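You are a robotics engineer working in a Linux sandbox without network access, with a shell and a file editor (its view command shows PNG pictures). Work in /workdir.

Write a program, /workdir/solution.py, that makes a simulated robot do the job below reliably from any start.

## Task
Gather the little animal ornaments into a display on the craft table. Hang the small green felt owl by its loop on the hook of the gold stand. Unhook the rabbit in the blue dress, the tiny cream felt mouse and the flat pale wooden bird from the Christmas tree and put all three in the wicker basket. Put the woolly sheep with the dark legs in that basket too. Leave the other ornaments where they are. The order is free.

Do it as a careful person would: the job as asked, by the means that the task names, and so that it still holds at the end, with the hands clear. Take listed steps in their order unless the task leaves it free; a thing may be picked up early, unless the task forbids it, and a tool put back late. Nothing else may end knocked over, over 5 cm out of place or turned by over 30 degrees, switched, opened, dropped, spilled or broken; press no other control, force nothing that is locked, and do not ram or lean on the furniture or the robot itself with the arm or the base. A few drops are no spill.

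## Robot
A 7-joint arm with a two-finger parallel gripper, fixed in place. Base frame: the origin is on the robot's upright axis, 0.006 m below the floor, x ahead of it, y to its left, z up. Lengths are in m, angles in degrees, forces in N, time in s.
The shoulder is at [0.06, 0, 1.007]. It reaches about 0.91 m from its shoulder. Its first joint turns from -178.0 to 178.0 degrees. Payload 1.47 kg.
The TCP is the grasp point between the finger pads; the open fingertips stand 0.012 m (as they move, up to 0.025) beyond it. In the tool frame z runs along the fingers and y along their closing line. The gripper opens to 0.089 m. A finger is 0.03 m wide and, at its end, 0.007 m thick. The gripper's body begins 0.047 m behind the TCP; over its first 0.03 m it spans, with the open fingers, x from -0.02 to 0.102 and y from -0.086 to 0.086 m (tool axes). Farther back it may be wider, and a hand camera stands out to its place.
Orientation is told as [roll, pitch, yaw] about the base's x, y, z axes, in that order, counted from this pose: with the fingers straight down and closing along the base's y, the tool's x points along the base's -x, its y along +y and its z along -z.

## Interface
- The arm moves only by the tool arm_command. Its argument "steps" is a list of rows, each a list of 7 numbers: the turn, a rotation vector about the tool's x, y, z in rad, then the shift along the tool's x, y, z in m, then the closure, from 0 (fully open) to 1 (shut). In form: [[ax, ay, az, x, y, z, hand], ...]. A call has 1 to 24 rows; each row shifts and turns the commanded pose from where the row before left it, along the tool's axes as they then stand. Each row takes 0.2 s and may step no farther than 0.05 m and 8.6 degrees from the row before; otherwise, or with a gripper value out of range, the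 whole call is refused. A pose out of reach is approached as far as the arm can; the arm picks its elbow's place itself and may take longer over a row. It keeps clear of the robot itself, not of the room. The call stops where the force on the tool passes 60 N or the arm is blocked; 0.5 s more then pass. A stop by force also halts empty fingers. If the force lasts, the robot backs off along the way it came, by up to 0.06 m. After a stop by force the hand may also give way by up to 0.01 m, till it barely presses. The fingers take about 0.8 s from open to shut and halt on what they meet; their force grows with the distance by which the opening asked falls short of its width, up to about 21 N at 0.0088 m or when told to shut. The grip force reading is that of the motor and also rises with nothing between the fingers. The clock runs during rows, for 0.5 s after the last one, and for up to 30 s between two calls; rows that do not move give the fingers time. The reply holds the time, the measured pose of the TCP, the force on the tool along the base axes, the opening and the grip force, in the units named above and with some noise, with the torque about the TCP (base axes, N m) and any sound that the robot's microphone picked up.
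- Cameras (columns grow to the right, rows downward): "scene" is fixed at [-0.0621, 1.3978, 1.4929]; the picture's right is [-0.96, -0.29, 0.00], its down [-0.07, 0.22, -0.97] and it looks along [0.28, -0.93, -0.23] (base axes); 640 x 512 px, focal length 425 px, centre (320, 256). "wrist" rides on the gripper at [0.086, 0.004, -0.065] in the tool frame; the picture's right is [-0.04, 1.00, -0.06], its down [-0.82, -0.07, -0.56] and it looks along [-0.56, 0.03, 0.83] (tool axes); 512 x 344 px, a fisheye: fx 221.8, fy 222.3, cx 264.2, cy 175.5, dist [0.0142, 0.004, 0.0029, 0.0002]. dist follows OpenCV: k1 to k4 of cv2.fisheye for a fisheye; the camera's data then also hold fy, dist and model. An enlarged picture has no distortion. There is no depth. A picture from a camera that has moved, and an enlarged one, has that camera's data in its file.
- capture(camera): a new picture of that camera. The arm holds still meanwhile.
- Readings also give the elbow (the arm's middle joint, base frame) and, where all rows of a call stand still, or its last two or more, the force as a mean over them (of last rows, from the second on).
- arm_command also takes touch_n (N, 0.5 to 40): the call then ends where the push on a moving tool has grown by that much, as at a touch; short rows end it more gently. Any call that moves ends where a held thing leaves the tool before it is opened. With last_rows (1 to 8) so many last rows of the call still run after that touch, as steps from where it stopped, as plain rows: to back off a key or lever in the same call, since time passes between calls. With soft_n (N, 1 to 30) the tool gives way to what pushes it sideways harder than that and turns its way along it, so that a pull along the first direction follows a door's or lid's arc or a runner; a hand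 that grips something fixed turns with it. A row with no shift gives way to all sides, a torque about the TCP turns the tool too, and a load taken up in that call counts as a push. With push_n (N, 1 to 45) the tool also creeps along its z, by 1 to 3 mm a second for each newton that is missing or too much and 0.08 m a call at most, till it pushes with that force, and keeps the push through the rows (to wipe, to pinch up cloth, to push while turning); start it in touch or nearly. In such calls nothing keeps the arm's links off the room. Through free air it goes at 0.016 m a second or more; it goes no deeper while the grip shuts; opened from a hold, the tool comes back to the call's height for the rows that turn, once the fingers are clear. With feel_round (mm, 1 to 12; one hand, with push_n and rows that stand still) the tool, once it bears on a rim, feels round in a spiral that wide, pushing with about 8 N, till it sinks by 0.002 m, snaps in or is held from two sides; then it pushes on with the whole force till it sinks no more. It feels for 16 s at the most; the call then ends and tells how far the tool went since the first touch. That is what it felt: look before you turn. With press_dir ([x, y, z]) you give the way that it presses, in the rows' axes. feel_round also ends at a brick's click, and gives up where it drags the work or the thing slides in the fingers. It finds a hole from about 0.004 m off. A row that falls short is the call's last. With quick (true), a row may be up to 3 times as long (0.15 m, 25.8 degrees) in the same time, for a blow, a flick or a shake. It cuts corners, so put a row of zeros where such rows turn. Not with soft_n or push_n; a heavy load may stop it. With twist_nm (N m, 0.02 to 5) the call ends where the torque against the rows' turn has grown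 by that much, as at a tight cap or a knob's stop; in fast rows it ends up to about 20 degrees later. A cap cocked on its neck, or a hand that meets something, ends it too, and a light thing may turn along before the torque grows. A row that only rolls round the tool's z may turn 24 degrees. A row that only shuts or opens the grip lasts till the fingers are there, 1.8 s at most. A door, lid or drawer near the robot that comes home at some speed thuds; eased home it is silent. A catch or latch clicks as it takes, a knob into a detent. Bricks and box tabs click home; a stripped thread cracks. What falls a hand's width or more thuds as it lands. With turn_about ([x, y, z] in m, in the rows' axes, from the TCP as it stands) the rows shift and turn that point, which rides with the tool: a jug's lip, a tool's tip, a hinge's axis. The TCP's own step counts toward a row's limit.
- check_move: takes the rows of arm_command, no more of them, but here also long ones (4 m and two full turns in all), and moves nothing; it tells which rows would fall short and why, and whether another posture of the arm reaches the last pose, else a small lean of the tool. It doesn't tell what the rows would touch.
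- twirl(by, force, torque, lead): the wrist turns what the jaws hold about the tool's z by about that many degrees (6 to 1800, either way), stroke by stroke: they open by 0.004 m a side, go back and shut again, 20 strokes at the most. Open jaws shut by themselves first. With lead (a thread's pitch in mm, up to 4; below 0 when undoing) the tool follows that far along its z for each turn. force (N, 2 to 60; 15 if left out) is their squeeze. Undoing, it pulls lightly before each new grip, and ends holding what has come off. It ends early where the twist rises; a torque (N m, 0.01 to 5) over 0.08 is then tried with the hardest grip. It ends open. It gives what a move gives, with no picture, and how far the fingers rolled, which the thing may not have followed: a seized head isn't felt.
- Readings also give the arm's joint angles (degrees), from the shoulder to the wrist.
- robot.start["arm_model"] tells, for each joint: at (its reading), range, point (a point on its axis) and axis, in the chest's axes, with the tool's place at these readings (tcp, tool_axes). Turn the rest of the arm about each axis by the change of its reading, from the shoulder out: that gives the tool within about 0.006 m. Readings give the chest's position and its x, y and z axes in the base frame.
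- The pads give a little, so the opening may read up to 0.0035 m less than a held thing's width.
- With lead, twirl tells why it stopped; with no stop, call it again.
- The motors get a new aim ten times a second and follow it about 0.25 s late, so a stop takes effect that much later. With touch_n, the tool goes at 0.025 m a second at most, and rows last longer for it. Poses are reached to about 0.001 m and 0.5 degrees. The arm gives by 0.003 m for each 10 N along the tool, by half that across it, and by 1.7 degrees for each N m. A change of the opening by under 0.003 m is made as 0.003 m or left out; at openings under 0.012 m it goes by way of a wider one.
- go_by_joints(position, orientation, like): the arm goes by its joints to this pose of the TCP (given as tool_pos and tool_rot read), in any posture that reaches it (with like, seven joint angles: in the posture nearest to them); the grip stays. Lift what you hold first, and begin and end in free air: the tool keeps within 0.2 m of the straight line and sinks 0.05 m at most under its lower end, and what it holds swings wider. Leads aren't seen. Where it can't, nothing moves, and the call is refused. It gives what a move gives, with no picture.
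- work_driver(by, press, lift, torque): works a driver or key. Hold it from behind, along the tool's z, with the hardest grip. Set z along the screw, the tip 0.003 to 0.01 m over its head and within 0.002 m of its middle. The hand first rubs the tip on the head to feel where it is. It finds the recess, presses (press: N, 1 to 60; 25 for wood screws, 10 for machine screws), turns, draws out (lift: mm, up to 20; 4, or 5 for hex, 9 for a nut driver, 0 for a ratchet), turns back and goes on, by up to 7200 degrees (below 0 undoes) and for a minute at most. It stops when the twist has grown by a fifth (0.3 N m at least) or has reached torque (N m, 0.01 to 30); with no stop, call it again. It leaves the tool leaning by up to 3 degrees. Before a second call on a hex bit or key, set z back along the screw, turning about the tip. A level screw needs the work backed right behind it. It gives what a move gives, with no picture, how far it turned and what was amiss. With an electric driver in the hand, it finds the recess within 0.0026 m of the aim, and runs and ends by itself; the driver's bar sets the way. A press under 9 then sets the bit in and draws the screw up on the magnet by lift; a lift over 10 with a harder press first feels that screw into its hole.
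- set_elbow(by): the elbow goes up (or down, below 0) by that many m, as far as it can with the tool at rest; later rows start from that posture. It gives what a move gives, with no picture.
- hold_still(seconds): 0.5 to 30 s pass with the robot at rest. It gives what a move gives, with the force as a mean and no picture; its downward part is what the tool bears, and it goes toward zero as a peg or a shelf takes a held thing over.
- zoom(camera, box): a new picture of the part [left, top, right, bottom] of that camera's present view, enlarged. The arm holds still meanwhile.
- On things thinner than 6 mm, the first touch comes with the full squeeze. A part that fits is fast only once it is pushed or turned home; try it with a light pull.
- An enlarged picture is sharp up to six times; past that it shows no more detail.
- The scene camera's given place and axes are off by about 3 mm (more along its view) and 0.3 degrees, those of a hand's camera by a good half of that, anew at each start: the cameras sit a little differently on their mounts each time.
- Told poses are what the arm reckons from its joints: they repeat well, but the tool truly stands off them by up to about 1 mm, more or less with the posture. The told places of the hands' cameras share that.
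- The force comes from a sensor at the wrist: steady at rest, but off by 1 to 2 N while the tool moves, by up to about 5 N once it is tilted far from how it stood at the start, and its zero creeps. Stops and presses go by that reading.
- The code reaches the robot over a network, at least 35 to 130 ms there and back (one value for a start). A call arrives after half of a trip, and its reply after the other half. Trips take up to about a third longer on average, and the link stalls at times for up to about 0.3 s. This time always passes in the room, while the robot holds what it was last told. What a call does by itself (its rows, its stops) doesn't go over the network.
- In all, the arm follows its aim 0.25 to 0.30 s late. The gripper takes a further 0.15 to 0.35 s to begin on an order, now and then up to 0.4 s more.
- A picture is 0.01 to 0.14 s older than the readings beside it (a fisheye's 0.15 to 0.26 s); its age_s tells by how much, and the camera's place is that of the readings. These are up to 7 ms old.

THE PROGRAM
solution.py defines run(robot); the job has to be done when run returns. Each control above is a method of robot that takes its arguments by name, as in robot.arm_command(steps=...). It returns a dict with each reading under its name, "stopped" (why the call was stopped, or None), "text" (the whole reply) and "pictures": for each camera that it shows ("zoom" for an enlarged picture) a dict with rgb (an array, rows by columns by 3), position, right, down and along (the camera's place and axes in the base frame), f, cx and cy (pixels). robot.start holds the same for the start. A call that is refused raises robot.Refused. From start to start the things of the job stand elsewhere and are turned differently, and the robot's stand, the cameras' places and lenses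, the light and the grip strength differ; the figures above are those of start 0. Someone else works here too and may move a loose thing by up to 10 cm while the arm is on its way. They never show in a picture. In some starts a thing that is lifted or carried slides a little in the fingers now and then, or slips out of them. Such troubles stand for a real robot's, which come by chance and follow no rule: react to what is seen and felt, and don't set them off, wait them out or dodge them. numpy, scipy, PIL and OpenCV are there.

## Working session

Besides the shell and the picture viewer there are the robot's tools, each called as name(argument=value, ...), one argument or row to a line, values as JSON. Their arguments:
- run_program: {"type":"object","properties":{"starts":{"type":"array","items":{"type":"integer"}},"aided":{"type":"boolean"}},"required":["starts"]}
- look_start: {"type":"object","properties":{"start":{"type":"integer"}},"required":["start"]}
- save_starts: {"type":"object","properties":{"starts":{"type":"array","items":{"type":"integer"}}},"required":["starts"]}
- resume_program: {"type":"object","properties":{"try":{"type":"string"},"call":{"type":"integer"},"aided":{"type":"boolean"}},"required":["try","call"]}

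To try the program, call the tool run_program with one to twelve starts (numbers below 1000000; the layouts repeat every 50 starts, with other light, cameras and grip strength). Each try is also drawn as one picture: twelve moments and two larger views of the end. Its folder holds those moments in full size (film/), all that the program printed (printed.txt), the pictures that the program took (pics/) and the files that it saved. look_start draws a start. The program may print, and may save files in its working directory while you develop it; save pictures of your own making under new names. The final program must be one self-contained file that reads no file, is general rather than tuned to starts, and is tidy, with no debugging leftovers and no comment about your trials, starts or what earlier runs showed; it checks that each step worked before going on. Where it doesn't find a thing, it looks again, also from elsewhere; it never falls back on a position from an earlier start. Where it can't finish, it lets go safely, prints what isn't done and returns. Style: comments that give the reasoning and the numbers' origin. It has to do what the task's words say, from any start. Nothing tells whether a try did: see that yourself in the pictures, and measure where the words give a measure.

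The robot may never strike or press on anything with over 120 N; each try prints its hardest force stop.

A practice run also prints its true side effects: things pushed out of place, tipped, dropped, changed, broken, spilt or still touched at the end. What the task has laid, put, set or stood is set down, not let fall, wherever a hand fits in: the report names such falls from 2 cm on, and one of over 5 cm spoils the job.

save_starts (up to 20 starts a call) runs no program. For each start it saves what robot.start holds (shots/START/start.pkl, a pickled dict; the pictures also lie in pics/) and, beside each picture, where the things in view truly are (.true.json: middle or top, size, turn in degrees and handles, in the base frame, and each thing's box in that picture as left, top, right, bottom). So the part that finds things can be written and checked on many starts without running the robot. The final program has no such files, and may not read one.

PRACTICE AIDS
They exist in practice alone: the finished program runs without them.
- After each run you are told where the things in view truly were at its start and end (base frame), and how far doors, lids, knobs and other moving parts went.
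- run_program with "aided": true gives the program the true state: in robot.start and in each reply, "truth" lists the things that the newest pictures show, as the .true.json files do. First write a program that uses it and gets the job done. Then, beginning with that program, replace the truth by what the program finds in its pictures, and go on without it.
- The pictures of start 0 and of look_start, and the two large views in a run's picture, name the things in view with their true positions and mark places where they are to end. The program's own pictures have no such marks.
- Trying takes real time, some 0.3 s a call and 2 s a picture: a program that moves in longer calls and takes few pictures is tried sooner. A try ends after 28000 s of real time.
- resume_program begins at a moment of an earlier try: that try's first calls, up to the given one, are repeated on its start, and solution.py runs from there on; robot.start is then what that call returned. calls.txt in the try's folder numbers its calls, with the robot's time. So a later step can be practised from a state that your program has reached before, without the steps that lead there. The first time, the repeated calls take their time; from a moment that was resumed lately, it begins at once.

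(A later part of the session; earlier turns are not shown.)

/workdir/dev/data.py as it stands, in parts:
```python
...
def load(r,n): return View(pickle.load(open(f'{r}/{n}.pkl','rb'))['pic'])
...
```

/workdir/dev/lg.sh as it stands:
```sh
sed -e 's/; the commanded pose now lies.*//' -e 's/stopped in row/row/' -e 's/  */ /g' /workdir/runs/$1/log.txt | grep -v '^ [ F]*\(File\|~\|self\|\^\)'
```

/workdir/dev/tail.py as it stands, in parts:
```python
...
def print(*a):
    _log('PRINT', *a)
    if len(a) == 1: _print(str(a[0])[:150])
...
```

```bash
cd /workdir; cat src/a_geometry.py; cat dev/tail.py; cat dev/x12.py
```

```text
"""Gather the animal ornaments: sheep, mouse, bird and rabbit into the basket, the owl onto the stand's hook.

There is no depth, so each thing is found by fitting its shape and colours to pictures that the hand's
camera takes from several places: first a survey, then a close look right before the hand goes there.
Heights are settled by touch. Each step is checked by the fingers' gap, the force or a new picture;
after any trouble the arm backs out the way it came, sets down what it holds and looks anew.

Lengths are in m and angles in degrees, in the base frame, unless a comment says otherwise.
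"""

from contextlib import suppress
from typing import NamedTuple

import cv2
import numpy as np
from scipy.spatial import KDTree
from scipy.spatial.transform import Rotation

# ----------------------------------------------------------------------------
# Geometry
# ----------------------------------------------------------------------------

X, Y, UP = np.eye(3)
MM = 0.001


def unit(v):
    v = np.asarray(v, float)
    return v / np.linalg.norm(v, axis=-1, keepdims=True)


def level(v):
    """The horizontal part of a vector."""
    return np.asarray(v, float) * [1, 1, 0]


def heading(degrees):
    a = np.radians(degrees)
    return np.stack([np.cos(a), np.sin(a), np.zeros_like(a)], -1)


def bearing(v):
    return float(np.degrees(np.arctan2(v[1], v[0])))


def wrap(degrees, period=360):
    return (degrees + period / 2) % period - period / 2


def turn(axis, degrees):
    """Rotation matrix about an axis; a stack of them for an array of angles."""
    return Rotation.from_rotvec(np.multiply.outer(np.radians(degrees), axis)).as_matrix()


def angle_between(R0, R1):
    return float(np.degrees(Rotation.from_matrix(R0.T @ R1).magnitude()))


def distance(a, b):
    return float(np.linalg.norm(np.subtract(a, b)))


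def along_polyline(corners, spacing):
    """Evenly spread points on a polyline, and its direction at each."""
    points, directions = [], []
    for a, b in zip(corners[:-1], corners[1:]):
        n = max(1, round(distance(a, b) / spacing))
        points += [a + (b - a) * (i + 0.5) / n for i in range(n)]
        directions += [unit(b - a)] * n
    return np.array(points), np.array(directions)


def placed(points, positions, rotations):
    """Model points (m, 3) under each of n poses: (n, m, 3)."""
    return positions[:, None] + points @ np.swapaxes(rotations, -1, -2)


def grid(*axes):
    """All combinations of the given values, one a row."""
    return np.stack(np.meshgrid(*axes, indexing="ij"), -1).reshape(-1, len(axes))


def climb(score, guess, spread, rounds=10, samples=300):
    """Maximise score (rows of parameters -> values) near a guess by a shrinking random search."""
    random = np.random.default_rng(0)
    elite = np.atleast_2d(np.asarray(guess, float))
    for shrink in np.geomspace(1, 0.05, rounds):
        parents = elite[random.integers(len(elite), size=samples)]
        tried = np.vstack([elite, parents + random.normal(size=parents.shape) * spread * shrink])
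        values = score(tried)
        elite = tried[np.argsort(-values)[:8]]
    return elite[0], float(values.max())


def best_apart(points, values, spacing, count):
    """Indices of the highest values whose points keep a spacing from each other."""
    values, chosen = np.array(values, float), []
    while len(chosen) < count and np.isfinite(values).any():
        chosen.append(int(np.argmax(values)))
        values[np.linalg.norm(points - points[chosen[-1]], axis=1) < spacing] = -np.inf
    return chosen


# ----------------------------------------------------------------------------
# Pictures
# ----------------------------------------------------------------------------


def blur(image, sigma):
    return cv2.GaussianBlur(np.asarray(image, np.float32), (0, 0), sigma)


def ramp(value, low, high):
    """0 at low, 1 at high, straight between and flat beyond."""
    return np.clip((value - low) / (high - low), 0, 1)


class View:
    """A picture with its camera's data."""

    def __init__(self, picture):
        self.rgb = np.asarray(picture["rgb"], np.float32)
        self.eye = np.array(picture["position"], float)
        self.axes = np.column_stack([picture["right"], picture["down"], picture["along"]])
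        self.focal = np.array([picture["f"], picture.get("fy", picture["f"])])
        self.centre = np.array([picture["cx"], picture["cy"]])
        self.fisheye = picture["dist"] if picture.get("model") == "fisheye" else None
        self.size = np.array(self.rgb.shape[1::-1])

    def project(self, points):
        d = (points - self.eye) @ self.axes
        if self.fisheye is None:
            scale = 1 / np.maximum(d[..., 2], 1e-6)
        else:
            off_axis = np.maximum(np.hypot(d[..., 0], d[..., 1]), 1e-9)
            angle = np.arctan2(off_axis, d[..., 2])
            scale = angle * np.polyval([*self.fisheye[::-1], 1], angle**2) / off_axis
        return self.centre + self.focal * d[..., :2] * scale[..., None]

    def pixels(self, length, point):
        """About how many pixels a length spans at a point."""
        if self.fisheye is None:
            return length * self.focal[0] / max((point - self.eye) @ self.axes[:, 2], 0.01)
        return length * self.focal[0] / distance(point, self.eye)

    def frames(self, point, radius):
        """Whether all that lies within a radius of a point is in the picture."""
        return (np.abs(self.project(point) - self.size / 2) + self.pixels(radius, point) < self.size / 2).all()

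    def sample(self, image, points, outside=0.0):
        """The values that an image of this view has where the points show."""
        # Pixel middles lie at half steps; OpenCV takes maps of limited width, hence the folding.
        uv = (self.project(points) - 0.5).reshape(-1, 2).astype(np.float32)
        folded = np.pad(uv, ((0, -len(uv) % 1024), (0, 0))).reshape(-1, 1024, 2)
        values = cv2.remap(np.asarray(image, np.float32), folded, None, cv2.INTER_LINEAR,
                           borderValue=(outside,) * 4)
        return values.reshape(-1, *image.shape[2:])[:len(uv)].reshape(points.shape[:-1] + image.shape[2:])

    def tones(self, sigma=0.7):
        """Brightness, redness (R over G) and yellowness (G over B) as logarithms.

        Exposure and colour cast then only add constants, which drop out against a reference
        in the same picture.
        """
        r, g, b = np.moveaxis(np.log(blur(self.rgb, sigma) + 8), -1, 0)
        return np.dstack([(r + g + b) / 3, r - g, g - b])


# ---- development only ----
import sys as _sys, pickle as _pickle, traceback as _tb
np.set_printoptions(precision=3, suppress=True, linewidth=200)
_T = {}
_NAMES = dict(owl='felt owl ornament', sheep='felt sheep ornament', basket='wicker basket', foot='ornament display stand', mouse='felt mouse ornament', rabbit='felt rabbit ornament', bird='wooden bird ornament')
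class _Spy:
    def __init__(s, robot):
        s.r = robot; s.start = robot.start; s.Refused = robot.Refused; s.n = 0; s.see(robot.start)
    def see(s, r):
        t = r.get('truth')
        if r.get('tool_pos') is not None: s.last = r
        for x in (t['things'] if isinstance(t, dict) else t or []): _T[x['name']] = x
    def __getattr__(s, name):
        def call(**kw):
            s.n += 1
            st = [f for f in _tb.extract_stack() if f.name not in ('call', 'wait', 'back_out', 'let_go', 'follow', 'move', 'feel', 'swing', 'grip', 'picture', 'close_up', 'place_camera', '<lambda>', '<dictcomp>', '<listcomp>')][-1]
            r = getattr(s.r, name)(**kw); s.see(r)
            if name in ('capture', 'zoom'):
                pic = r['pictures']['zoom' if name == 'zoom' else kw['camera']]
                _pickle.dump(dict(pic=pic, truth=_T, p=s.last['tool_pos'], rot=s.last['tool_rot'], gap=s.last['finger_gap']), open(f"{s.n:03d}_{st.name}_{kw['camera'][0]}.pkl", 'wb'))
            else:
                extra = [l for l in r['text'].split('\n') if l.split(':')[0] not in ('t', 'tool_pos', 'tool_rot', 'ft_force', 'ft_torque', 'finger_gap', 'grip_force', 'joint angles', 'elbow', 'chest position', 'chest axes', 'mean force', "joints allow a turn about the tool's z of")]
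                _log(s.n, f'{st.name}:{st.lineno}', 't%.0f' % r['t'], np.array(r['tool_pos']), np.array(r['joint angles']).round().astype(int), np.array(r['ft_force']).round(1), r['finger_gap'], r['grip_force'], *[e.replace('the force on the tool changed by as much as was asked', 'TOUCH') for e in extra])
            return r
        return call
def _log(*a): _print(*a, file=_LOG)
_print = print
def print(*a):
    _log('PRINT', *a)
    if len(a) == 1: _print(str(a[0])[:150])
def _watch(cls):
    init = cls.__init__
    def wrapped(self, *a, **k):
        init(self, *a, **k)
        if not any(f.name.endswith('_candidates') for f in _tb.extract_stack()): _show(self)
    cls.__init__ = wrapped
def _show(f, tag=''): _log('   FIT', type(f).__name__, tag, *[f'{k}={round(float(v), 2) if isinstance(v, (float, np.floating)) else v}' for k, v in (f._asdict() if hasattr(f, '_asdict') else vars(f)).items() if np.size(v) <= 3 and not isinstance(v, list)])
for _n in ('Hanging', 'Stand'):
    if _n in globals(): _watch(globals()[_n])
def _cands(fn):
    def wrapped_candidates(*a, **k):
        c = fn(*a, **k)
        for f in c[:2]: _show(f, f'{a[1] if isinstance(a[1], str) else "far"}/{len(a[0])}')
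        return c
    return wrapped_candidates
lying_candidates = _cands(lying_candidates); hanging_candidates = _cands(hanging_candidates)
def _fits(fn):
    def wrapped(*a, **k):
        c = fn(*a, **k)
        if not any(f.name.endswith('_candidates') for f in _tb.extract_stack()):
            _show(*((c[0], f'fit:{a[1]}/{len(a[0])}') if isinstance(c, list) else (c, _tb.extract_stack()[-2].name)))
        return c
    return wrapped
fit_lying = _fits(fit_lying); fit_loop = _fits(fit_loop)
_run = run
def run(robot):
    global _LOG
    _LOG = open('log.txt', 'w', buffering=1)
    try: _run(_Spy(robot))
    except Exception: _log(_tb.format_exc()); _print(_tb.format_exc()[-300:])

def _owl(arm):
    arm.robot.zoom(camera="wrist", box=[150, 60, 370, 280])
    o, h = _T['felt owl ornament'], _T['display stand hook']
    out = heading(h['yaw'] + 270); d = np.array(o['centre']) - h['top']
    return '%5.1f %4.1f %5.1f y%4d t%d |' % (1e3 * d @ out, 1e3 * d @ heading(h['yaw']), 1e3 * d[2], wrap(o['yaw'] - h['yaw']), o['tilt'])
def _out(): return heading(_T['display stand hook']['yaw'] + 270)
def _watch_owl(arm, tag, waits=(3,)):
    s = [_owl(arm)]
    for w in waits: arm.wait(w); s.append(_owl(arm))
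    _print(tag, *s)
def _state(arm):
    _owl(arm); o, h = _T['felt owl ornament'], _T['display stand hook']
    return np.array(o['centre']), wrap(o['yaw'] - h['yaw'] + 69, 180), np.array(h['top'])
def _trials(robot, trials, wait=4):
    arm = Arm(robot); arm.closure = 1
    p, R = arm.position, arm.axes
    c, skew, top = _state(arm)
    R0 = turn(UP, -skew) @ R; off = R.T @ (p - c)
    for want, z in trials:
        arm.move(arm.position + 0.004 * UP)
        c, skew, top = _state(arm)
        T = turn(UP, want - skew); goal = top + 0.008 * _out() + z * MM * UP
        arm.move(goal + 0.004 * UP + T @ (arm.position - c), T @ arm.axes, step=0.005)
        arm.move(arm.position - 0.004 * UP)
        held = _owl(arm)
        arm.let_go(0.055)
        _watch_owl(arm, f'{want} {z} {held}', (wait,))
        c, skew, top = _state(arm)
        if c[2] < top[2] - 0.06: return
        Rn = turn(UP, skew) @ R0
        arm.move(c + Rn @ off, Rn)
        arm.take(); arm.carrying = False
class _Rig:
    def __init__(s, robot):
        s.arm = arm = Arm(robot); arm.closure = 1
        c, skew, s.top = _state(arm); s.out = _out()
        s.R0 = turn(UP, -skew) @ arm.axes; s.off = arm.axes.T @ (arm.position - c)
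        s.fwd = unit(level(s.R0[:, 2])); s.fwd = unit(s.fwd - s.out * (s.fwd @ s.out))
        arm.let_go(0.055)
    def s(s):
        c, skew, top = _state(s.arm); s.top = top; s.skew = skew
        if c[2] < top[2] - 0.06: raise Trouble('fell')
        return 1e3 * (c - top) @ s.out
    def pose(s, at, yaw=0):
        R = turn(UP, yaw) @ s.R0
        return s.top + at * MM * s.out - 0.039 * UP + R @ s.off, R
    def hold(s, at, yaw=0):
        arm = s.arm; arm.closure = 0.2
        arm.move(*s.pose(s.s()), step=0.01); arm.take(); arm.carrying = False
        p, R = s.pose(at, yaw)
        arm.move(arm.position + 0.004 * UP); arm.move(p + 0.004 * UP, R, step=0.005); arm.move(p)
    def verdict(s):
        s.arm.grip(0.085); a = s.s(); s.arm.wait(1.5); b = s.s()
        return ('S%d/%d' % (b, s.skew)) if abs(a - b) < 1.3 else 'c'
    def run(s, variants, n):
        for name, f in variants.items():
            _print(name, *[(f(i), s.verdict())[1] for i in range(n)], flush=True)
    def held(s, at, up=0.5, yaw=0, swing=0, lean=0):
        arm = s.arm; arm.closure = 0.3
        arm.move(*s.pose(s.s() - 4), step=0.01); arm.take(); arm.carrying = False
        arm.move(arm.position + 0.006 * UP)
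        c, skew, top = _state(arm)
        T = turn(s.fwd, lean) @ turn(s.out, swing) @ turn(UP, yaw - skew)
        pivot = c + 0.039 * UP; goal = top + at * MM * s.out + up * MM * UP
        arm.move(goal + 0.006 * T[:, 2] + T @ (arm.position - pivot), T @ arm.axes, step=0.003)
        arm.move(arm.position - 0.006 * T[:, 2], step=0.003)
    def check(s):
        a = s.s(); s.arm.wait(1.0); b = s.s()
        return ('S%d/%d/%d' % (b, s.skew, _T['felt owl ornament']['tilt'])) if abs(a - b) < 1.3 else 'c'
    def releases(s, cases, n):
        for kw in cases:
            res = []
            for i in range(n):
                s.held(**kw)
                if i == 0: res.append(_owl(s.arm))
                s.arm.grip(0.075); res.append(s.check())
            _print(*[f'{k}={v}' for k, v in kw.items()], *res, flush=True)
    def film(s, name, n, wait=0):
        frames = []
        for i in range(n):
            r = s.arm.robot.r.zoom(camera="wrist", box=[195, 70, 335, 230]); s.arm.robot.see(r)
            o = _T['felt owl ornament']
            frames.append((r.get('t'), r['pictures']['zoom'].get('age_s'), r['pictures']['zoom']['rgb'], o['centre'], o['yaw'], o['tilt']))
            if wait: __import__('time').sleep(wait)
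        _pickle.dump(frames, open(name + '.film', 'wb'))
    def herd(s):
        arm = s.arm; arm.closure = 1 - 0.075 / WIDEST
        a = s.s(); p, R = s.pose(a - 4)
        arm.move(level(p - 0.05 * s.fwd) + arm.position[2] * UP); arm.move(p - 0.05 * s.fwd, R); arm.move(p + 0.02 * s.fwd)
        arm.move(s.pose(22 + 21.5)[0] + 0.02 * s.fwd, step=3 * MM)
        arm.move(s.pose(20)[0] - 0.04 * s.fwd)
    def press(s, force, step, wait=0.5):
        arm = s.arm; R = aim(bearing(s.fwd), 8); arm.closure = 1 - 0.0 / WIDEST
        def at(a, up): return s.top + a * MM * s.out + up * MM * UP - R @ [-0.015, 0, 0.010]
        if arm.position[2] < s.top[2]: arm.move(at(15, 8) - 0.05 * s.fwd, R); arm.move(at(14, 8), R)
        a = s.s() - 3
        arm.move(at(a, 6), R)
        clear = arm.move(at(a, -8), step=1 * MM, touch=force)
        arm.wait(wait); z = 1e3 * (arm.position - at(a, 0))[2]; f = arm.force[2]
        st = _owl(arm)
        arm.move(arm.position + 0.002 * UP, step=step * MM); arm.move(arm.position + 0.003 * UP)
        res = s.check()
        _log('PRESS', force, step, clear, 'a %.1f z %.1f f %.1f' % (a, z, f - arm.force[2]), st, res)
        return res
    def track(s, n):
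        v = []
        for i in range(n):
            if i: s.arm.wait(1)
            v.append('%.0f' % s.s())
        return ','.join(v)
    def moving(s):
        for i in range(6):
            s.herd()
            if s.check() == 'c': return True
    def steady(s, mode, force=1.5, depth=2, n=4):
        arm = s.arm; R = aim(bearing(s.fwd), 8); arm.closure = 1; s.s(); top0 = s.top
        def at(a, up, local=(-0.015, 0, 0.010)): return top0 + a * MM * s.out + up * MM * UP - R @ local
        if mode == 'top':
            p = at(32, 14); arm.move(p - 0.05 * s.fwd, R); arm.move(p, R)
            clear = arm.move(at(32, 0), step=1 * MM, touch=force)
            q = arm.position; arm.move(q + depth * MM * s.out - 0.06 * depth * MM * UP - force * 0.15 * MM * UP, step=1 * MM)
        if mode == 'side':
            p = at(28, 2, (0, 0, 0.0245 + 0.003 + 0.005)); arm.move(p - 0.03 * s.fwd, R); arm.move(p, R)
            arm.move(p + (5 + depth) * MM * s.fwd, step=1 * MM)
        if mode == 'end':
            p = at(34 + 7 + 5, 5, (0, 0, 0.012)); arm.move(p - 0.05 * s.fwd, R); arm.move(p, R)
            arm.move(p - (5 + depth) * MM * s.out, step=1 * MM)
        a = s.track(n); d = 1e3 * (s.top - top0); f = arm.force
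        if mode == 'top': arm.move(q, step=0.5 * MM)
        arm.move(p, step=1 * MM); b = s.track(3); e = 1e3 * (s.top - top0)
        _print(mode, force, depth, a, '|', b, 'd', d.round(), e.round(), 'f', (f - arm.force).round(1), flush=True)
        arm.move(p - 0.05 * s.fwd)
    def ease(s, wait, step, back=False, gap=0.06, deep=0.010, at=12, dist=6, parts=1):
        arm = s.arm; arm.closure = 1 if back else 1 - gap / WIDEST
        off = -30 if back else (500 * gap - 16)
        a = s.s(); p, R = s.pose(a - 12 + off if back else a - 4)
        arm.move(level(p - 0.05 * s.fwd) + arm.position[2] * UP); arm.move(p + deep * s.fwd, R)
        arm.move(s.pose(at + off)[0] + deep * s.fwd, step=2 * MM)
        if wait: arm.wait(wait)
        for i in range(parts):
            arm.move(arm.position - dist / parts * MM * s.out, step=step * MM)
            if parts > 1: arm.wait(1)
        arm.move(arm.position - 0.05 * s.fwd, step=0.01)
        return s.check()
    def square(s):
        s.R0 = aim(bearing(s.fwd), 8); s.off = s.R0.T @ (-0.0148 * s.fwd - 0.016 * UP)
    def at(s, a, short, down): return s.top + MM * (a * s.out - short * s.fwd - (down + 3) * UP)
    def push(s, to=18):
        arm = s.arm; arm.closure = 1; a = max(s.s() - 42, -62)
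        arm.move(s.at(a, 55, 52), s.R0); arm.move(s.at(a, 8, 52), s.R0); arm.move(s.at(to - 30, 8, 52), step=4 * MM)
    def go(s, name, f, n):
        res = []
        for k in range(n):
            for i in range(5):
                if s.check() == 'c': break
                s.push(); s.arm.move(s.at(-25, 55, 52))
            s.push(); note = f(k); s.arm.move(s.arm.position - 0.05 * s.fwd, step=0.012); res.append((note or '') + s.check())
        _print(name, *res, flush=True)
    def tilt(s):
        a = s.s(); return '(%d,%d,t%d)' % (a, s.skew, _T['felt owl ornament']['tilt'])
def _run(robot):
    s = _Rig(robot); arm = s.arm; s.square(); arm.move(arm.position - 0.05 * s.fwd)
    def endon(k):
        arm.move(s.at(-12, 50, 52)); arm.move(s.at(8, 48, 60)); d = (5, 12)[k % 2]
        arm.move(s.at(8, 37 - d, 60), step=4 * MM); a = s.tilt(); arm.wait(2); a += s.tilt()
        arm.move(s.at(8, 42, 60), step=(0.4, 0.4, 1.5, 1.5)[k % 4] * MM); return a
    def below(k):
        arm.move(s.at(-12, 50, 52)); arm.move(s.at(8, 50, 102)); arm.move(s.at(6, 10, 102)); d = (2, 5)[k % 2]
        arm.move(s.at(6, 10, 94 - d), step=4 * MM); a = s.tilt(); arm.wait(2); a += s.tilt()
        arm.move(s.at(6, 10, 99), step=(0.3, 0.3, 1.5, 1.5)[k % 4] * MM); return a
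    def steps(k):
        arm.wait(1)
        for i in range(4):
            row = [0, 0, 0, *(arm.axes.T @ s.out * -(0.6, 1.2)[k % 2] * MM).tolist(), 1]
            arm.note(arm.call('arm_command', steps=([row] + [[0] * 6 + [1]] * 3) * 6))
    def slide_down(k):
        arm.wait(2); arm.move(arm.position - 0.045 * UP, step=(0.6, 2)[k % 2] * MM)
    def slide_back(k):
        arm.wait(2); arm.move(arm.position - 0.035 * s.fwd, step=(0.4, 1.5)[k % 2] * MM)
    def long(k):
        arm.wait(25); arm.move(arm.position - 0.008 * s.out, step=(0.4, 4)[k % 2] * MM)
    for f in steps, slide_back, long, endon: s.go(f.__name__, f, 8)
    for f in slide_down, below: s.go(f.__name__, f, 6)
```

```bash
cd /workdir; ls runs/083_start453 | head -30; ls runs/083_start453/film; cat runs/083_start453/printed.txt | head -20; sh dev/lg.sh 083_start453 | grep -v FIT | sed -n 15,75p | cut -c1-170
```

```text
001___init___w.pkl
002___init___s.pkl
008_get_bearings_w.pkl
012_survey_table_w.pkl
014_survey_table_w.pkl
016_survey_table_w.pkl
018_survey_table_w.pkl
020_look_at_stand_w.pkl
022_look_at_stand_w.pkl
024_look_at_stand_w.pkl
025_scene_picture_s.pkl
027_look_at_animal_w.pkl
029_look_at_animal_w.pkl
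032_pick_up_w.pkl
047_set_down_w.pkl
060_survey_table_w.pkl
062_survey_table_w.pkl
064_survey_table_w.pkl
066_survey_table_w.pkl
068_look_at_stand_w.pkl
070_look_at_stand_w.pkl
072_look_at_stand_w.pkl
073_scene_picture_s.pkl
075_look_at_animal_w.pkl
077_look_at_animal_w.pkl
079_look_at_animal_w.pkl
081_look_at_animal_w.pkl
083_look_at_animal_w.pkl
085_look_at_animal_w.pkl
089_survey_table_w.pkl
00_0s.png
01_17s.png
02_43s.png
03_66s.png
04_90s.png
05_107s.png
06_139s.png
07_167s.png
08_212s.png
09_271s.png
10_327s.png
11_386s.png
The owl: it slipped from the fingers.
The owl: the owl was not seen on the table.
The owl: the owl was not seen on the table.
The owl: the owl was not seen on the table.
The owl: the owl was not seen on the table.
False
26 look_at_animal:1261 t36 [0.459 0.107 0.901] [ 12 -16 4 151 -6 27 16] [0.1 0.2 0.2] 0.0887 0.1
28 look_at_animal:1261 t38 [ 0.468 -0.003 0.9 ] [ 8 -17 -10 153 -2 26 -4] [-0.2 0.1 0.3] 0.0887 0.0
30 pick_up:1384 t41 [0.497 0.018 0.901] [ 2 -11 0 147 4 26 42] [0.2 0.7 0.8] 0.058 0.1
31 pick_up:1384 t43 [0.524 0.038 0.903] [ 0 4 5 124 0 53 96] [ 0. -0.1 0.4] 0.058 0.0
33 pick_up:1390 t46 [0.524 0.038 0.833] [ 0 11 5 128 -1 42 97] [-0.1 -0.2 0.3] 0.058 0.1
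34 pick_up:1392 t50 [0.525 0.038 0.78 ] [ 0 18 4 129 -2 33 98] [-0.4 -0.1 1.7] 0.058 0.0 row 13: TOUCH
35 pick_up:1397 t50 [0.525 0.039 0.785] [ 0 17 4 129 -2 34 98] [-0.1 0. 0.1] 0.058 0.1
36 take:808 t52 [0.525 0.038 0.785] [ 0 17 4 129 -2 34 98] [-0.3 0. 0.4] 0.0164 28.0
37 take:809 t53 [0.525 0.038 0.785] [ 0 17 4 129 -2 34 98] [0. 0. 0.] 0.0164 27.7
38 pick_up:1400 t55 [0.523 0.038 0.833] [ 0 10 4 128 -1 41 97] [-0.4 -0.1 0. ] 0.0164 28.2
39 pick_up:1400 t56 [0.524 0.038 0.903] [ 0 4 4 124 0 53 96] [-0.1 0.1 0.2] 0.0164 28.3
40 approach:1051 t60 [0.493 0.057 0.918] [ 5 -9 3 138 1 41 0] [-0.1 0.1 0.2] 0.0164 28.2
41 raise_elbow:823 t60 [0.493 0.057 0.918] [ 5 -9 3 138 1 41 0] [ 0. -0.1 0.3] 0.0164 27.7 out of reach, approached as far as the arm can: row 1
42 approach:1054 t62 [0.516 0.06 0.966] [ 6 -20 2 158 3 0 -2] [0.2 0.7 0.8] 0.0 21.8 heard: thud, thud row 5: the held thing left the tool; the commanded pose is now the 
PRINT The owl: it slipped from the fingers.
43 to_table:1195 t63 [0.493 0.057 0.918] [ 4 -9 3 138 1 41 0] [ 0.3 -0.1 0.4] 0.0 22.5 heard: thud
44 to_table:1202 t66 [0.458 0.131 1.22 ] [ 9 -4 8 79 0 105 0] [0.4 0. 0.3] 0.0 22.2
45 untwist:828 t67 [0.459 0.132 1.22 ] [ 9 -4 8 79 0 105 0] [ 0.1 -0.1 0.3] 0.0 21.7
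46 set_down:1454 t68 [0.459 0.131 1.22 ] [ 9 -30 6 115 5 66 -4] [0.1 0.5 0.5] 0.0 21.9
48 set_down:1457 t71 [0.552 0.101 0.929] [ 19 8 -8 114 1 58 -91] [0.2 0. 0.4] 0.0 21.8
49 set_down:1459 t76 [0.549 0.1 0.811] [ 18 18 -6 121 3 40 -92] [0.4 0.1 0.3] 0.0 21.7
50 set_down:1459 t78 [0.549 0.1 0.782] [ 17 22 -6 122 3 36 -92] [0.7 0.1 0.9] 0.0 22.0 row 8: TOUCH
51 set_down:1460 t80 [0.549 0.101 0.783] [ 17 22 -6 122 3 36 -92] [1.2 0.3 2.7] 0.0196 0.1
52 set_down:1460 t82 [0.549 0.1 0.783] [ 17 22 -6 122 3 36 -92] [0.1 0. 0.9] 0.04 0.4
53 set_down:1460 t84 [0.549 0.1 0.783] [ 17 22 -6 122 3 36 -92] [0.1 0.2 0.3] 0.0599 0.2
54 to_table:1195 t87 [0.55 0.101 0.929] [ 17 8 -6 114 1 58 -91] [0.1 0. 0.1] 0.0599 0.0
55 to_table:1202 t90 [0.459 0.132 1.22 ] [ 18 -4 0 79 0 105 0] [0.1 0. 0.7] 0.0599 0.0
56 untwist:828 t90 [0.459 0.131 1.22 ] [ 18 -4 0 79 0 105 0] [0.1 0.1 0.2] 0.0599 0.0
57 to_table:1202 t91 [0.459 0.131 1.22 ] [ 18 -3 0 78 0 106 0] [0.5 0. 0.2] 0.0599 0.0
58 untwist:828 t92 [0.459 0.131 1.22 ] [ 18 -4 0 79 0 105 0] [0.4 0.4 0.2] 0.0599 0.0
59 survey_table:1234 t94 [0.341 0.377 1.25 ] [ 32 -20 16 101 8 69 -6] [-0.1 0.5 0.3] 0.0599 0.1
61 survey_table:1234 t96 [0.316 0.239 1.149] [ 30 -48 8 137 10 61 -9] [-0.2 0.2 0.3] 0.0599 0.1
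63 survey_table:1234 t98 [0.475 0.223 1.25 ] [ 20 -19 6 101 3 69 -2] [0.1 0.4 0.6] 0.0599 0.1
65 survey_table:1234 t101 [0.393 0.109 1.149] [ 16 -48 1 137 2 61 -2] [0.2 0.5 0.5] 0.0599 0.0
67 look_at_stand:1311 t107 [ 0.527 -0.022 1.116] [ 11 -34 -14 146 1 17 -11] [0.9 0.8 0.8] 0.0599 0.0
69 look_at_stand:1311 t108 [0.524 0.068 1.167] [ -4 -34 13 138 -6 27 17] [0.9 0.5 0.8] 0.0599 0.1
71 look_at_stand:1311 t110 [0.522 0.158 1.117] [-19 -33 39 136 -14 28 46] [0.8 0.8 0.8] 0.0599 0.1
74 look_at_animal:1261 t115 [0.355 0.068 0.905] [ 8 -45 8 170 2 37 14] [0.2 0.3 0.5] 0.0887 0.0
76 look_at_animal:1261 t117 [ 0.352 -0.041 0.906] [ -3 -48 -8 171 -5 39 -4] [0.3 0.1 0.7] 0.0887 0.1
78 look_at_animal:1261 t121 [0.602 0.386 0.905] [ 29 29 9 94 -10 40 13] [ 0.6 -0.2 0.7] 0.0887 0.0
80 look_at_animal:1261 t123 [0.655 0.292 0.906] [18 29 10 95 -5 39 0] [0.2 0.3 0.5] 0.0887 0.1
82 look_at_animal:1261 t125 [0.601 0.339 0.906] [ 26 24 8 102 -10 37 14] [0.1 0.2 0.9] 0.0887 0.0
84 look_at_animal:1261 t127 [0.648 0.243 0.905] [ 15 24 8 102 -4 36 -1] [0.2 0. 0.6] 0.0887 0.0
86 to_table:1202 t131 [0.46 0.129 1.219] [ 10 -4 7 79 1 105 -1] [ 0.2 -0.3 0.5] 0.0887 0.1
87 untwist:828 t132 [0.459 0.131 1.22 ] [ 10 -4 7 79 1 105 0] [ 0.4 -0.2 0.3] 0.0887 0.0
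88 survey_table:1234 t134 [0.413 0.31 1.249] [ 20 -20 16 101 8 69 -6] [-0.1 0. 0.8] 0.0887 0.1
90 survey_table:1234 t136 [0.36 0.182 1.149] [ 18 -48 8 137 10 61 -8] [0.6 0.4 0.5] 0.0887 0.0
92 survey_table:1234 t138 [0.511 0.132 1.251] [ 8 -19 6 101 3 69 -2] [0.5 0.2 1.1] 0.0887 0.0
94 survey_table:1234 t139 [0.408 0.037 1.149] [ 4 -48 1 137 2 60 -1] [0.3 0.3 0.4] 0.0887 0.0
96 look_at_animal:1261 t147 [0.354 0.066 0.906] [ 5 -46 12 170 6 38 12] [0.5 0. 0.6] 0.0887 0.0
98 look_at_animal:1261 t149 [ 0.351 -0.044 0.906] [ -6 -48 -5 171 -1 38 -8] [0.4 0.1 0.4] 0.0887 0.0
100 look_at_animal:1261 t151 [0.27 0.068 0.905] [ 14 -78 15 180 10 61 17] [0.4 0.2 0.7] 0.0887 0.0
102 look_at_animal:1261 t153 [ 0.267 -0.041 0.906] [ 10 -90 -30 180 -33 72 12] [0.4 0.2 0.7] 0.0887 0.0
104 look_at_animal:1261 t158 [0.6 0.337 0.903] [ 62 28 -33 102 20 38 -6] [0.4 0.2 0.5] 0.0887 0.0
106 look_at_animal:1261 t160 [0.646 0.24 0.906] [ 52 27 -34 102 25 39 -20] [0.2 0.3 0.5] 0.0887 0.1
PRINT The owl: the owl was not seen on the table.
108 to_table:1202 t164 [0.459 0.131 1.22 ] [ 58 -5 -36 79 -3 105 2] [0.4 0.2 0.3] 0.0887 0.1
109 untwist:828 t165 [0.459 0.132 1.22 ] [ 20 -4 -1 79 0 105 0] [ 0.3 -0.1 0.5] 0.0887 0.1
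110 to_table:1202 t166 [0.459 0.13 1.22 ] [ 20 -4 -2 79 0 105 0] [0.4 0. 0.6] 0.0887 0.1
111 untwist:828 t167 [0.459 0.132 1.22 ] [ 20 -4 -1 79 0 105 0] [0.3 0.1 0.5] 0.0887 0.0
112 survey_table:1234 t169 [0.454 0.257 1.25 ] [ 26 -19 6 101 3 68 -2] [0.4 0.4 0.7] 0.0887 0.0
```

```bash
cd /workdir; python3 - <<'E'
from PIL import Image
import pickle
R='runs/083_start453/'
ims=[Image.open(R+'film/'+f).convert('RGB') for f in ('02_66s.png','03_90s.png','04_107s.png' if False else '05_107s.png') if __import__('os').path.exists(R+'film/'+f)]
ims=[Image.open(R+'film/'+f).convert('RGB') for f in ('03_66s.png','04_90s.png','05_107s.png','11_386s.png')]
print([i.size for i in ims])
for f in ('047_set_down_w','060_survey_table_w'):
    ims.append(Image.fromarray(pickle.load(open(R+f+'.pkl','rb'))['pic']['rgb']))
W=640;H=512
m=Image.new('RGB',(3*W,2*H))
for i,im in enumerate(ims):
    im=im.copy(); im.thumbnail((W,H)); m.paste(im,((i%3)*W,(i//3)*H))
m.save('pics/m.png')
E
```

```text
[(640, 400), (640, 400), (640, 400), (640, 400)]
```

View /workdir/pics/m.png

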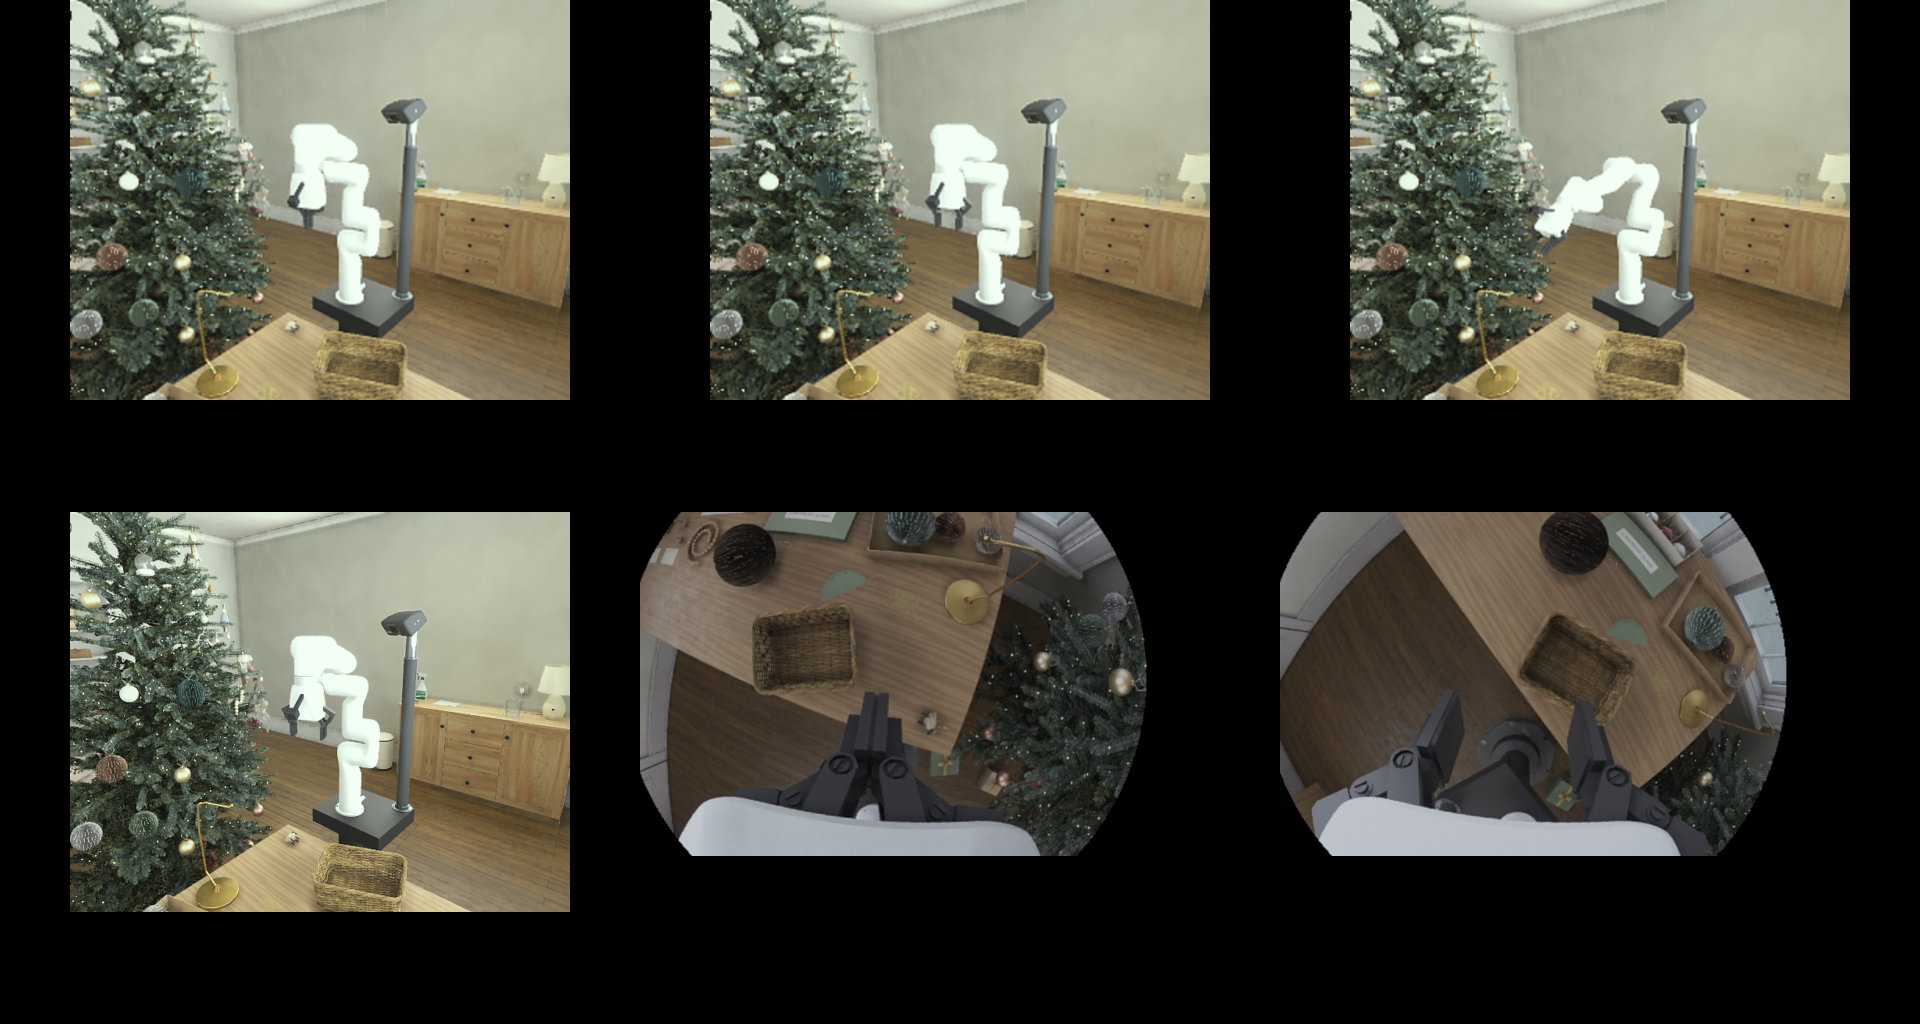

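```bash
cd /workdir; for r in $(ls runs | sed 's/_.*//' | sort -u | tail -60); do n=$(ls -d runs/${r}_* | wc -l); full=$(grep -l -E "All five|Not done" runs/${r}_*/printed.txt 2>/dev/null | wc -l); [ $full -gt 0 ] && echo "$r n=$n full=$full ok=$(grep -l 'All five' runs/${r}_*/printed.txt | wc -l) slips: $(grep -h slipped runs/${r}_*/printed.txt | awk '{print $2}' | sort | uniq -c | tr '\n' ' ')"; done; cat src/f_room.py
```

```text
031 n=12 full=12 ok=10 slips:       2 owl:       2 sheep: 
035 n=12 full=12 ok=10 slips:       1 owl: 
036 n=10 full=10 ok=10 slips:       1 sheep: 
037 n=12 full=12 ok=11 slips:       2 sheep: 
038 n=10 full=10 ok=10 slips:       1 sheep: 
041 n=12 full=12 ok=9 slips:       1 owl:       2 sheep: 
045 n=12 full=12 ok=12 slips:       1 owl:       1 sheep: 
046 n=4 full=4 ok=4 slips: 
049 n=12 full=12 ok=11 slips:       2 sheep: 


# ----------------------------------------------------------------------------
# Room for the hand
# ----------------------------------------------------------------------------

BASKET_FLOOR, BASKET_RIM = 8 * MM, 0.10  # over the table
BASE_HALVES, RIM_HALVES = np.array([[0.112, 0.075], [0.137, 0.1]])  # its outer half length and half width
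CLEARANCE = 8 * MM  # about twice the error of the basket's measured place


class Animal(NamedTuple):
    """All in mm, as measured on the things."""
    grip: float  # how far from the knot the pads take it
    width: float  # between the pads, unsqueezed
    span: float  # at its widest, as it lies on the table
    area: float  # what it hides of the basket's floor from above, in square mm
    balls: list  # its shape, as (place along its length from the knot, radius), from feet to loop


ANIMALS = {
    "sheep": Animal(20, 50, 50, 1250, [(-42, 15), (-20, 22), (15, 15)]),
    "mouse": Animal(25, 18, 25, 450, [(-25, 10), (-5, 7), (17, 15)]),
    "bird": Animal(14, 10, 60, 500, [(-19, 22), (17, 16)]),
    "rabbit": Animal(31, 30, 30, 2500, [(-118, 10), (-88, 21), (-63, 17), (-33, 12), (-13, 9), (17, 16)]),
    "owl": Animal(26, 30, 30, 1100, [(-28, 22), (17, 16)]),
}


def hand_outline(gap):
    """Corners of the fingers, knuckles, body and camera in the tool's frame."""
    knuckles = 0.055 + 0.35 * gap
    return np.vstack([grid([-0.015, 0.015], [-gap / 2 - 0.008, gap / 2 + 0.008], [fingertips(gap)]),
                      grid([-0.02, 0.02], [-knuckles, 0, knuckles], [-0.03, -0.055, -0.077]),
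                      grid([-0.04, 0.04], [-0.06, 0, 0.06], [-0.07]),
                      grid([0.05, 0.075, 0.102], [-0.035, 0.035], [-0.047, -0.077])])


def hand_depth(axes, gap):
    """How far the hand reaches down under the TCP."""
    return -(axes[..., 2, :] @ hand_outline(gap).T).min(-1)


def outside_box(points, halves, corner=0.025):
    """The level distance from a box with rounded corners; negative inside it."""
    beyond = np.abs(points[..., :2]) - halves + corner
    return np.linalg.norm(beyond.clip(0), axis=-1) + beyond.max(-1).clip(None, 0) - corner


def room_in_basket(points):
    """How far points (in the basket's frame) are from its sloping wall, taken a few percent small."""
    halves = [0.095, 0.060] + np.clip(points[..., 2:] / BASKET_RIM, 0, 1) * [0.022, 0.020]
    return np.maximum(-outside_box(points, halves), points[..., 2] - BASKET_RIM)


def room_around_basket(points):
    """The same from outside. The wall is at its widest 15 mm under the top of the plaited rim."""
    halves = BASE_HALVES + ramp(points[..., 2:], 0, BASKET_RIM - 0.015) * (RIM_HALVES - BASE_HALVES)
    return np.maximum(outside_box(points, halves), points[..., 2] - BASKET_RIM)


def basket_frame(basket, table):
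    return level(basket.middle) + table * UP, turn(UP, basket.yaw)


def beside_basket(point, basket):
    """How far a point lies outside the basket's rim, and the way that leads away from the wall."""
    points = (point + MM * np.eye(4, 3, -1) - basket.middle) @ turn(UP, basket.yaw)
    gaps = outside_box(points, RIM_HALVES, corner=0.06)
    return gaps[0], (gaps[1:] - gaps[0]) / MM


def way_up(place, hand, basket):
    """The steepest way up from the table that leads the hand and an animal in it past the basket's leaning wall."""
    ways = UP + np.outer(np.arange(0, 0.41, 0.1), beside_basket(place, basket)[1])
    points = np.vstack([hand, place + 0.035 * heading(np.arange(0.0, 360, 45))])
    swept = points + ways[:, None, None] * np.arange(0.02, BASKET_RIM, 0.01)[:, None, None]
    origin, R = basket_frame(basket, place[2])
    return ways[np.argmax(np.minimum(room_around_basket((swept - origin) @ R).min((1, 2)), CLEARANCE))]


class Grip(NamedTuple):
    position: np.ndarray  # of the TCP, with the fingertips on the table
    axes: np.ndarray
    room: float  # what basket, stand and reach leave it; negative if it does not fit
    way_up: np.ndarray  # to free air, for each metre of rise


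def table_grip(place, yaws, gap, basket, foot):
    """A grip at a place on the table, as near as it can be to straight down and to one of {yaw: its cost}."""
    rows = grid(list(yaws), np.arange(-45, 46, 15), np.arange(-40, 41, 10), np.arange(-14, 15, 7))
    axes = aim(rows[:, 0] + rows[:, 1], 90 + rows[:, 2]) @ turn(X, rows[:, 3])
    places = place + hand_depth(axes, gap)[:, None] * UP
    hand = placed(hand_outline(gap), places, axes)
    origin, R = basket_frame(basket, place[2])
    wrists = level(places - 0.25 * axes[..., 2] - foot.middle)
    room = np.min([room_around_basket((hand - origin) @ R).min(1),
                   np.linalg.norm(level(hand - foot.middle), axis=-1).min(1) - 0.055,  # the stand's foot
                   np.linalg.norm(wrists, axis=-1) - 0.14,  # its hook
                   wrists @ heading(azimuth(foot.middle) + 90) + 0.11,  # the twigs beyond the table's end
                   REACH + 0.012 - stretch(places + 0.05 * UP, axes)], 0)
    rolled = np.abs(roll(place, axes))
    cost = ([yaws[wanted] for wanted in rows[:, 0]] + np.abs(rows[:, 1:]) @ [0.2, 0.1, 0.3]
            + np.where(rolled < ROLL, 0.01 * rolled, np.inf))
    best = np.argmax((np.minimum(room, CLEARANCE) + 10 * np.minimum(room, 0)) / MM - cost)
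    return Grip(places[best], axes[best], room[best], way_up(place, hand[best], basket))


def free_spots(basket, table, taken, balls, gap):
    """Three unlike tool poses that lay a thing on the basket's floor, clear of the wall and of what is taken."""
    rows = grid(np.arange(-0.07, 0.071, 0.01), np.arange(-0.04, 0.041, 0.01), [0, 90, 180, 270], [0, 12, 24])
    rolled = np.abs(wrap(basket.yaw + rows[:, 2] - azimuth(basket.middle)))
    axes = aim(rows[:, 2], 90 - rows[:, 3])
    places = level(rows[:, :3]) + (BASKET_FLOOR + hand_depth(axes, gap))[:, None] * UP
    offsets, radii = balls.T
    middles = placed(np.outer(offsets, X) + [0, 0, 0.008], places, axes)
    origin, R = basket_frame(basket, table)
    room = np.min([room_in_basket(placed(hand_outline(gap), places, axes)).min(1),
                   (room_in_basket(middles) - radii).min(1) + 4 * MM,
                   REACH + 0.012 - stretch(origin + places @ R.T + BASKET_RIM * UP, R @ axes)], 0)
    covered = np.linalg.norm(middles[:, :, None, :2] - taken[:, :2], axis=-1) < radii[:, None] + 8 * MM
    # Room for the hand comes first. Small things go outward, to leave the middle to the long rabbit.
    merit = (np.minimum(room, 0.012) / MM - 0.15 * covered.any(1).sum(1) - 0.005 * rows[:, 3]**2
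             + np.abs(middles[:, :-1, :2].mean(1)) @ [40, 30] - np.where(rolled < ROLL, 0.004 * rolled, np.inf))
    chosen = best_apart(np.hstack([places, middles[:, 0]]), merit, 0.04, 3)
    return [(origin + R @ places[i], R @ axes[i]) for i in chosen]


def taken_floor(view, basket, table):
    """The points of the basket's floor (in its frame) where something brighter and greyer than wicker lies."""
    points = grid(np.arange(-0.11, 0.111, 5 * MM), np.arange(-0.07, 0.071, 5 * MM), [BASKET_FLOOR + 0.01])
    origin, R = basket_frame(basket, table)
    pale = view.sample(view.tones(1.5) @ [1, -1, -2], origin + points @ R.T)
    return points[pale > np.median(pale) + 0.45]  # the weave varies by half as much


def bareness(views, place):
    """The share of bare wood within 6 cm of a place on the table, the nearer parts counting more."""
    offsets = grid(*[np.arange(-0.06, 0.061, 5 * MM)] * 2, [0])
    bare = np.max([view.sample(view.wood, place + offsets) for view in views], 0)
    return np.average(bare, weights=ramp(np.linalg.norm(offsets, axis=1), 0.06, 0))


def bare_spot(view, table, foot):
    """The place with the most bare wood around it, within easy reach and two hand's widths from the stand."""
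    places = table_places(table, 0.01)
    bare = view.sample(blur(view.wood, 2), places) > 0.8
    spots = places[bare & (radial(places) < 0.68) & (np.linalg.norm(places - foot.middle, axis=1) > 0.2)]
    if not len(spots):
        raise Trouble("no bare spot was seen on the table")
    return spots[np.argmax(KDTree(places[~bare]).query(spots)[0])]
```

```bash
cd /workdir; for f in $(grep -l "owl: it slipped" runs/*/printed.txt); do d=$(basename $(dirname $f)); echo "== $d: $(grep -c 'owl was not seen' $f) notseen; $(tail -1 $f | cut -c1-50)"; sh dev/lg.sh $d | grep -B1 "PRINT The owl: it slipped" | grep -v PRINT | cut -c1-150; done 2>&1 | head -70
```

```text
== 019_start60: 2 notseen; Not done: the owl.
172 look_at_stand:982 t335 [0.375 0.568 1.172] [ 56 3 6 100 -6 32 8] [ 0.3 0.4 -0.1] 0.0 row 3: the held thing left the tool; the commanded pose is no
== 025_start100: 0 notseen; All five animals are in their places.
175 hang_owl:1223 t334 [0.316 0.473 0.915] [ 33 14 32 112 -13 52 60] [0. 0.3 0.4] 0.0 16.5 heard: thud row 7: the held thing left the tool; the comman
== 025_start101: 0 notseen; All five animals are in their places.
184 hang_owl:1237 t348 [0.546 0.571 1.022] [ 55 40 -11 103 -9 -46 12] [ 0. -1.8 0.7] 0.0 15.9 heard: thud row 4: the held thing left the tool; the com
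== 031_start102: 4 notseen; Not done: the owl.
230 hang_owl:1262 t376 [0.373 0.348 0.919] [ 15 0 34 126 -3 50 62] [-1.2 -0.5 0. ] 0.0 21.0 heard: thud row 5: the held thing left the tool; the comma
== 031_start112: 0 notseen; All five animals are in their places.
234 hang_owl:1262 t398 [0.484 0.426 0.914] [ 33 26 15 94 -11 58 68] [ 0.2 -0.1 -0.1] 0.0 20.5 heard: thud row 6: the held thing left the tool; the com
== 033_start152: 4 notseen; sheep True
86 pick_up:1144 t158 [0.355 0.331 0.913] [ 32 6 8 118 17 68 50] [-1.1 -0.2 -0.8] 0.0 14.6
== 035_start116: 0 notseen; All five animals are in their places.
229 hang_owl:1331 t351 [0.444 0.439 0.902] [ 26 25 27 98 -16 57 79] [ 0. -0.3 -0.4] 0.0 19.6 heard: thud row 5: the held thing left the tool; the comm
== 041_start373: 4 notseen; Not done: the owl.
231 pick_up:1283 t396 [ 0.532 -0.047 0.899] [-29 6 20 122 10 53 81] [-0.8 -0.4 0.5] 0.0 22.7 heard: thud, thud, thud, thud row 6: the held thing left 
== 045_start414: 0 notseen; All five animals are in their places.
275 approach:1036 t492 [0.629 0.039 0.958] [ -9 2 12 136 -4 0 3] [-0.2 0.1 -0.3] 0.0 22.6 heard: thud row 5: the held thing left the tool; the command
== 056_start453: 0 notseen; hung  -2.2 -0.2 -39.0 y -69 t0 |  -9.8 -0.3 -39.0 
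78 approach:1037 t570 [0.49 0.057 0.918] [ 14 -10 -6 139 -2 41 1] [ 0.6 0.6 -0.2] 0.0 22.4 heard: thud row 11: the held thing left the tool; the comma
== 082_start455: 4 notseen; False
40 approach:1038 t59 [0.554 0.029 0.919] [ -8 4 12 122 -4 49 48] [ 0. 0.3 -0.6] 0.0 16.9 heard: thud row 8: the held thing left the tool; the commande
== 083_start453: 4 notseen; False
42 approach:1054 t62 [0.516 0.06 0.966] [ 6 -20 2 158 3 0 -2] [0.2 0.7 0.8] 0.0 21.8 heard: thud, thud row 5: the held thing left the tool; the comman
== 083_start465: 3 notseen; False
38 pick_up:1400 t56 [0.418 0.326 0.868] [ 23 10 20 122 -5 48 95] [0.3 0. 0.3] 0.0 15.1 row 5: the held thing left the tool; the commanded pose is now 
```

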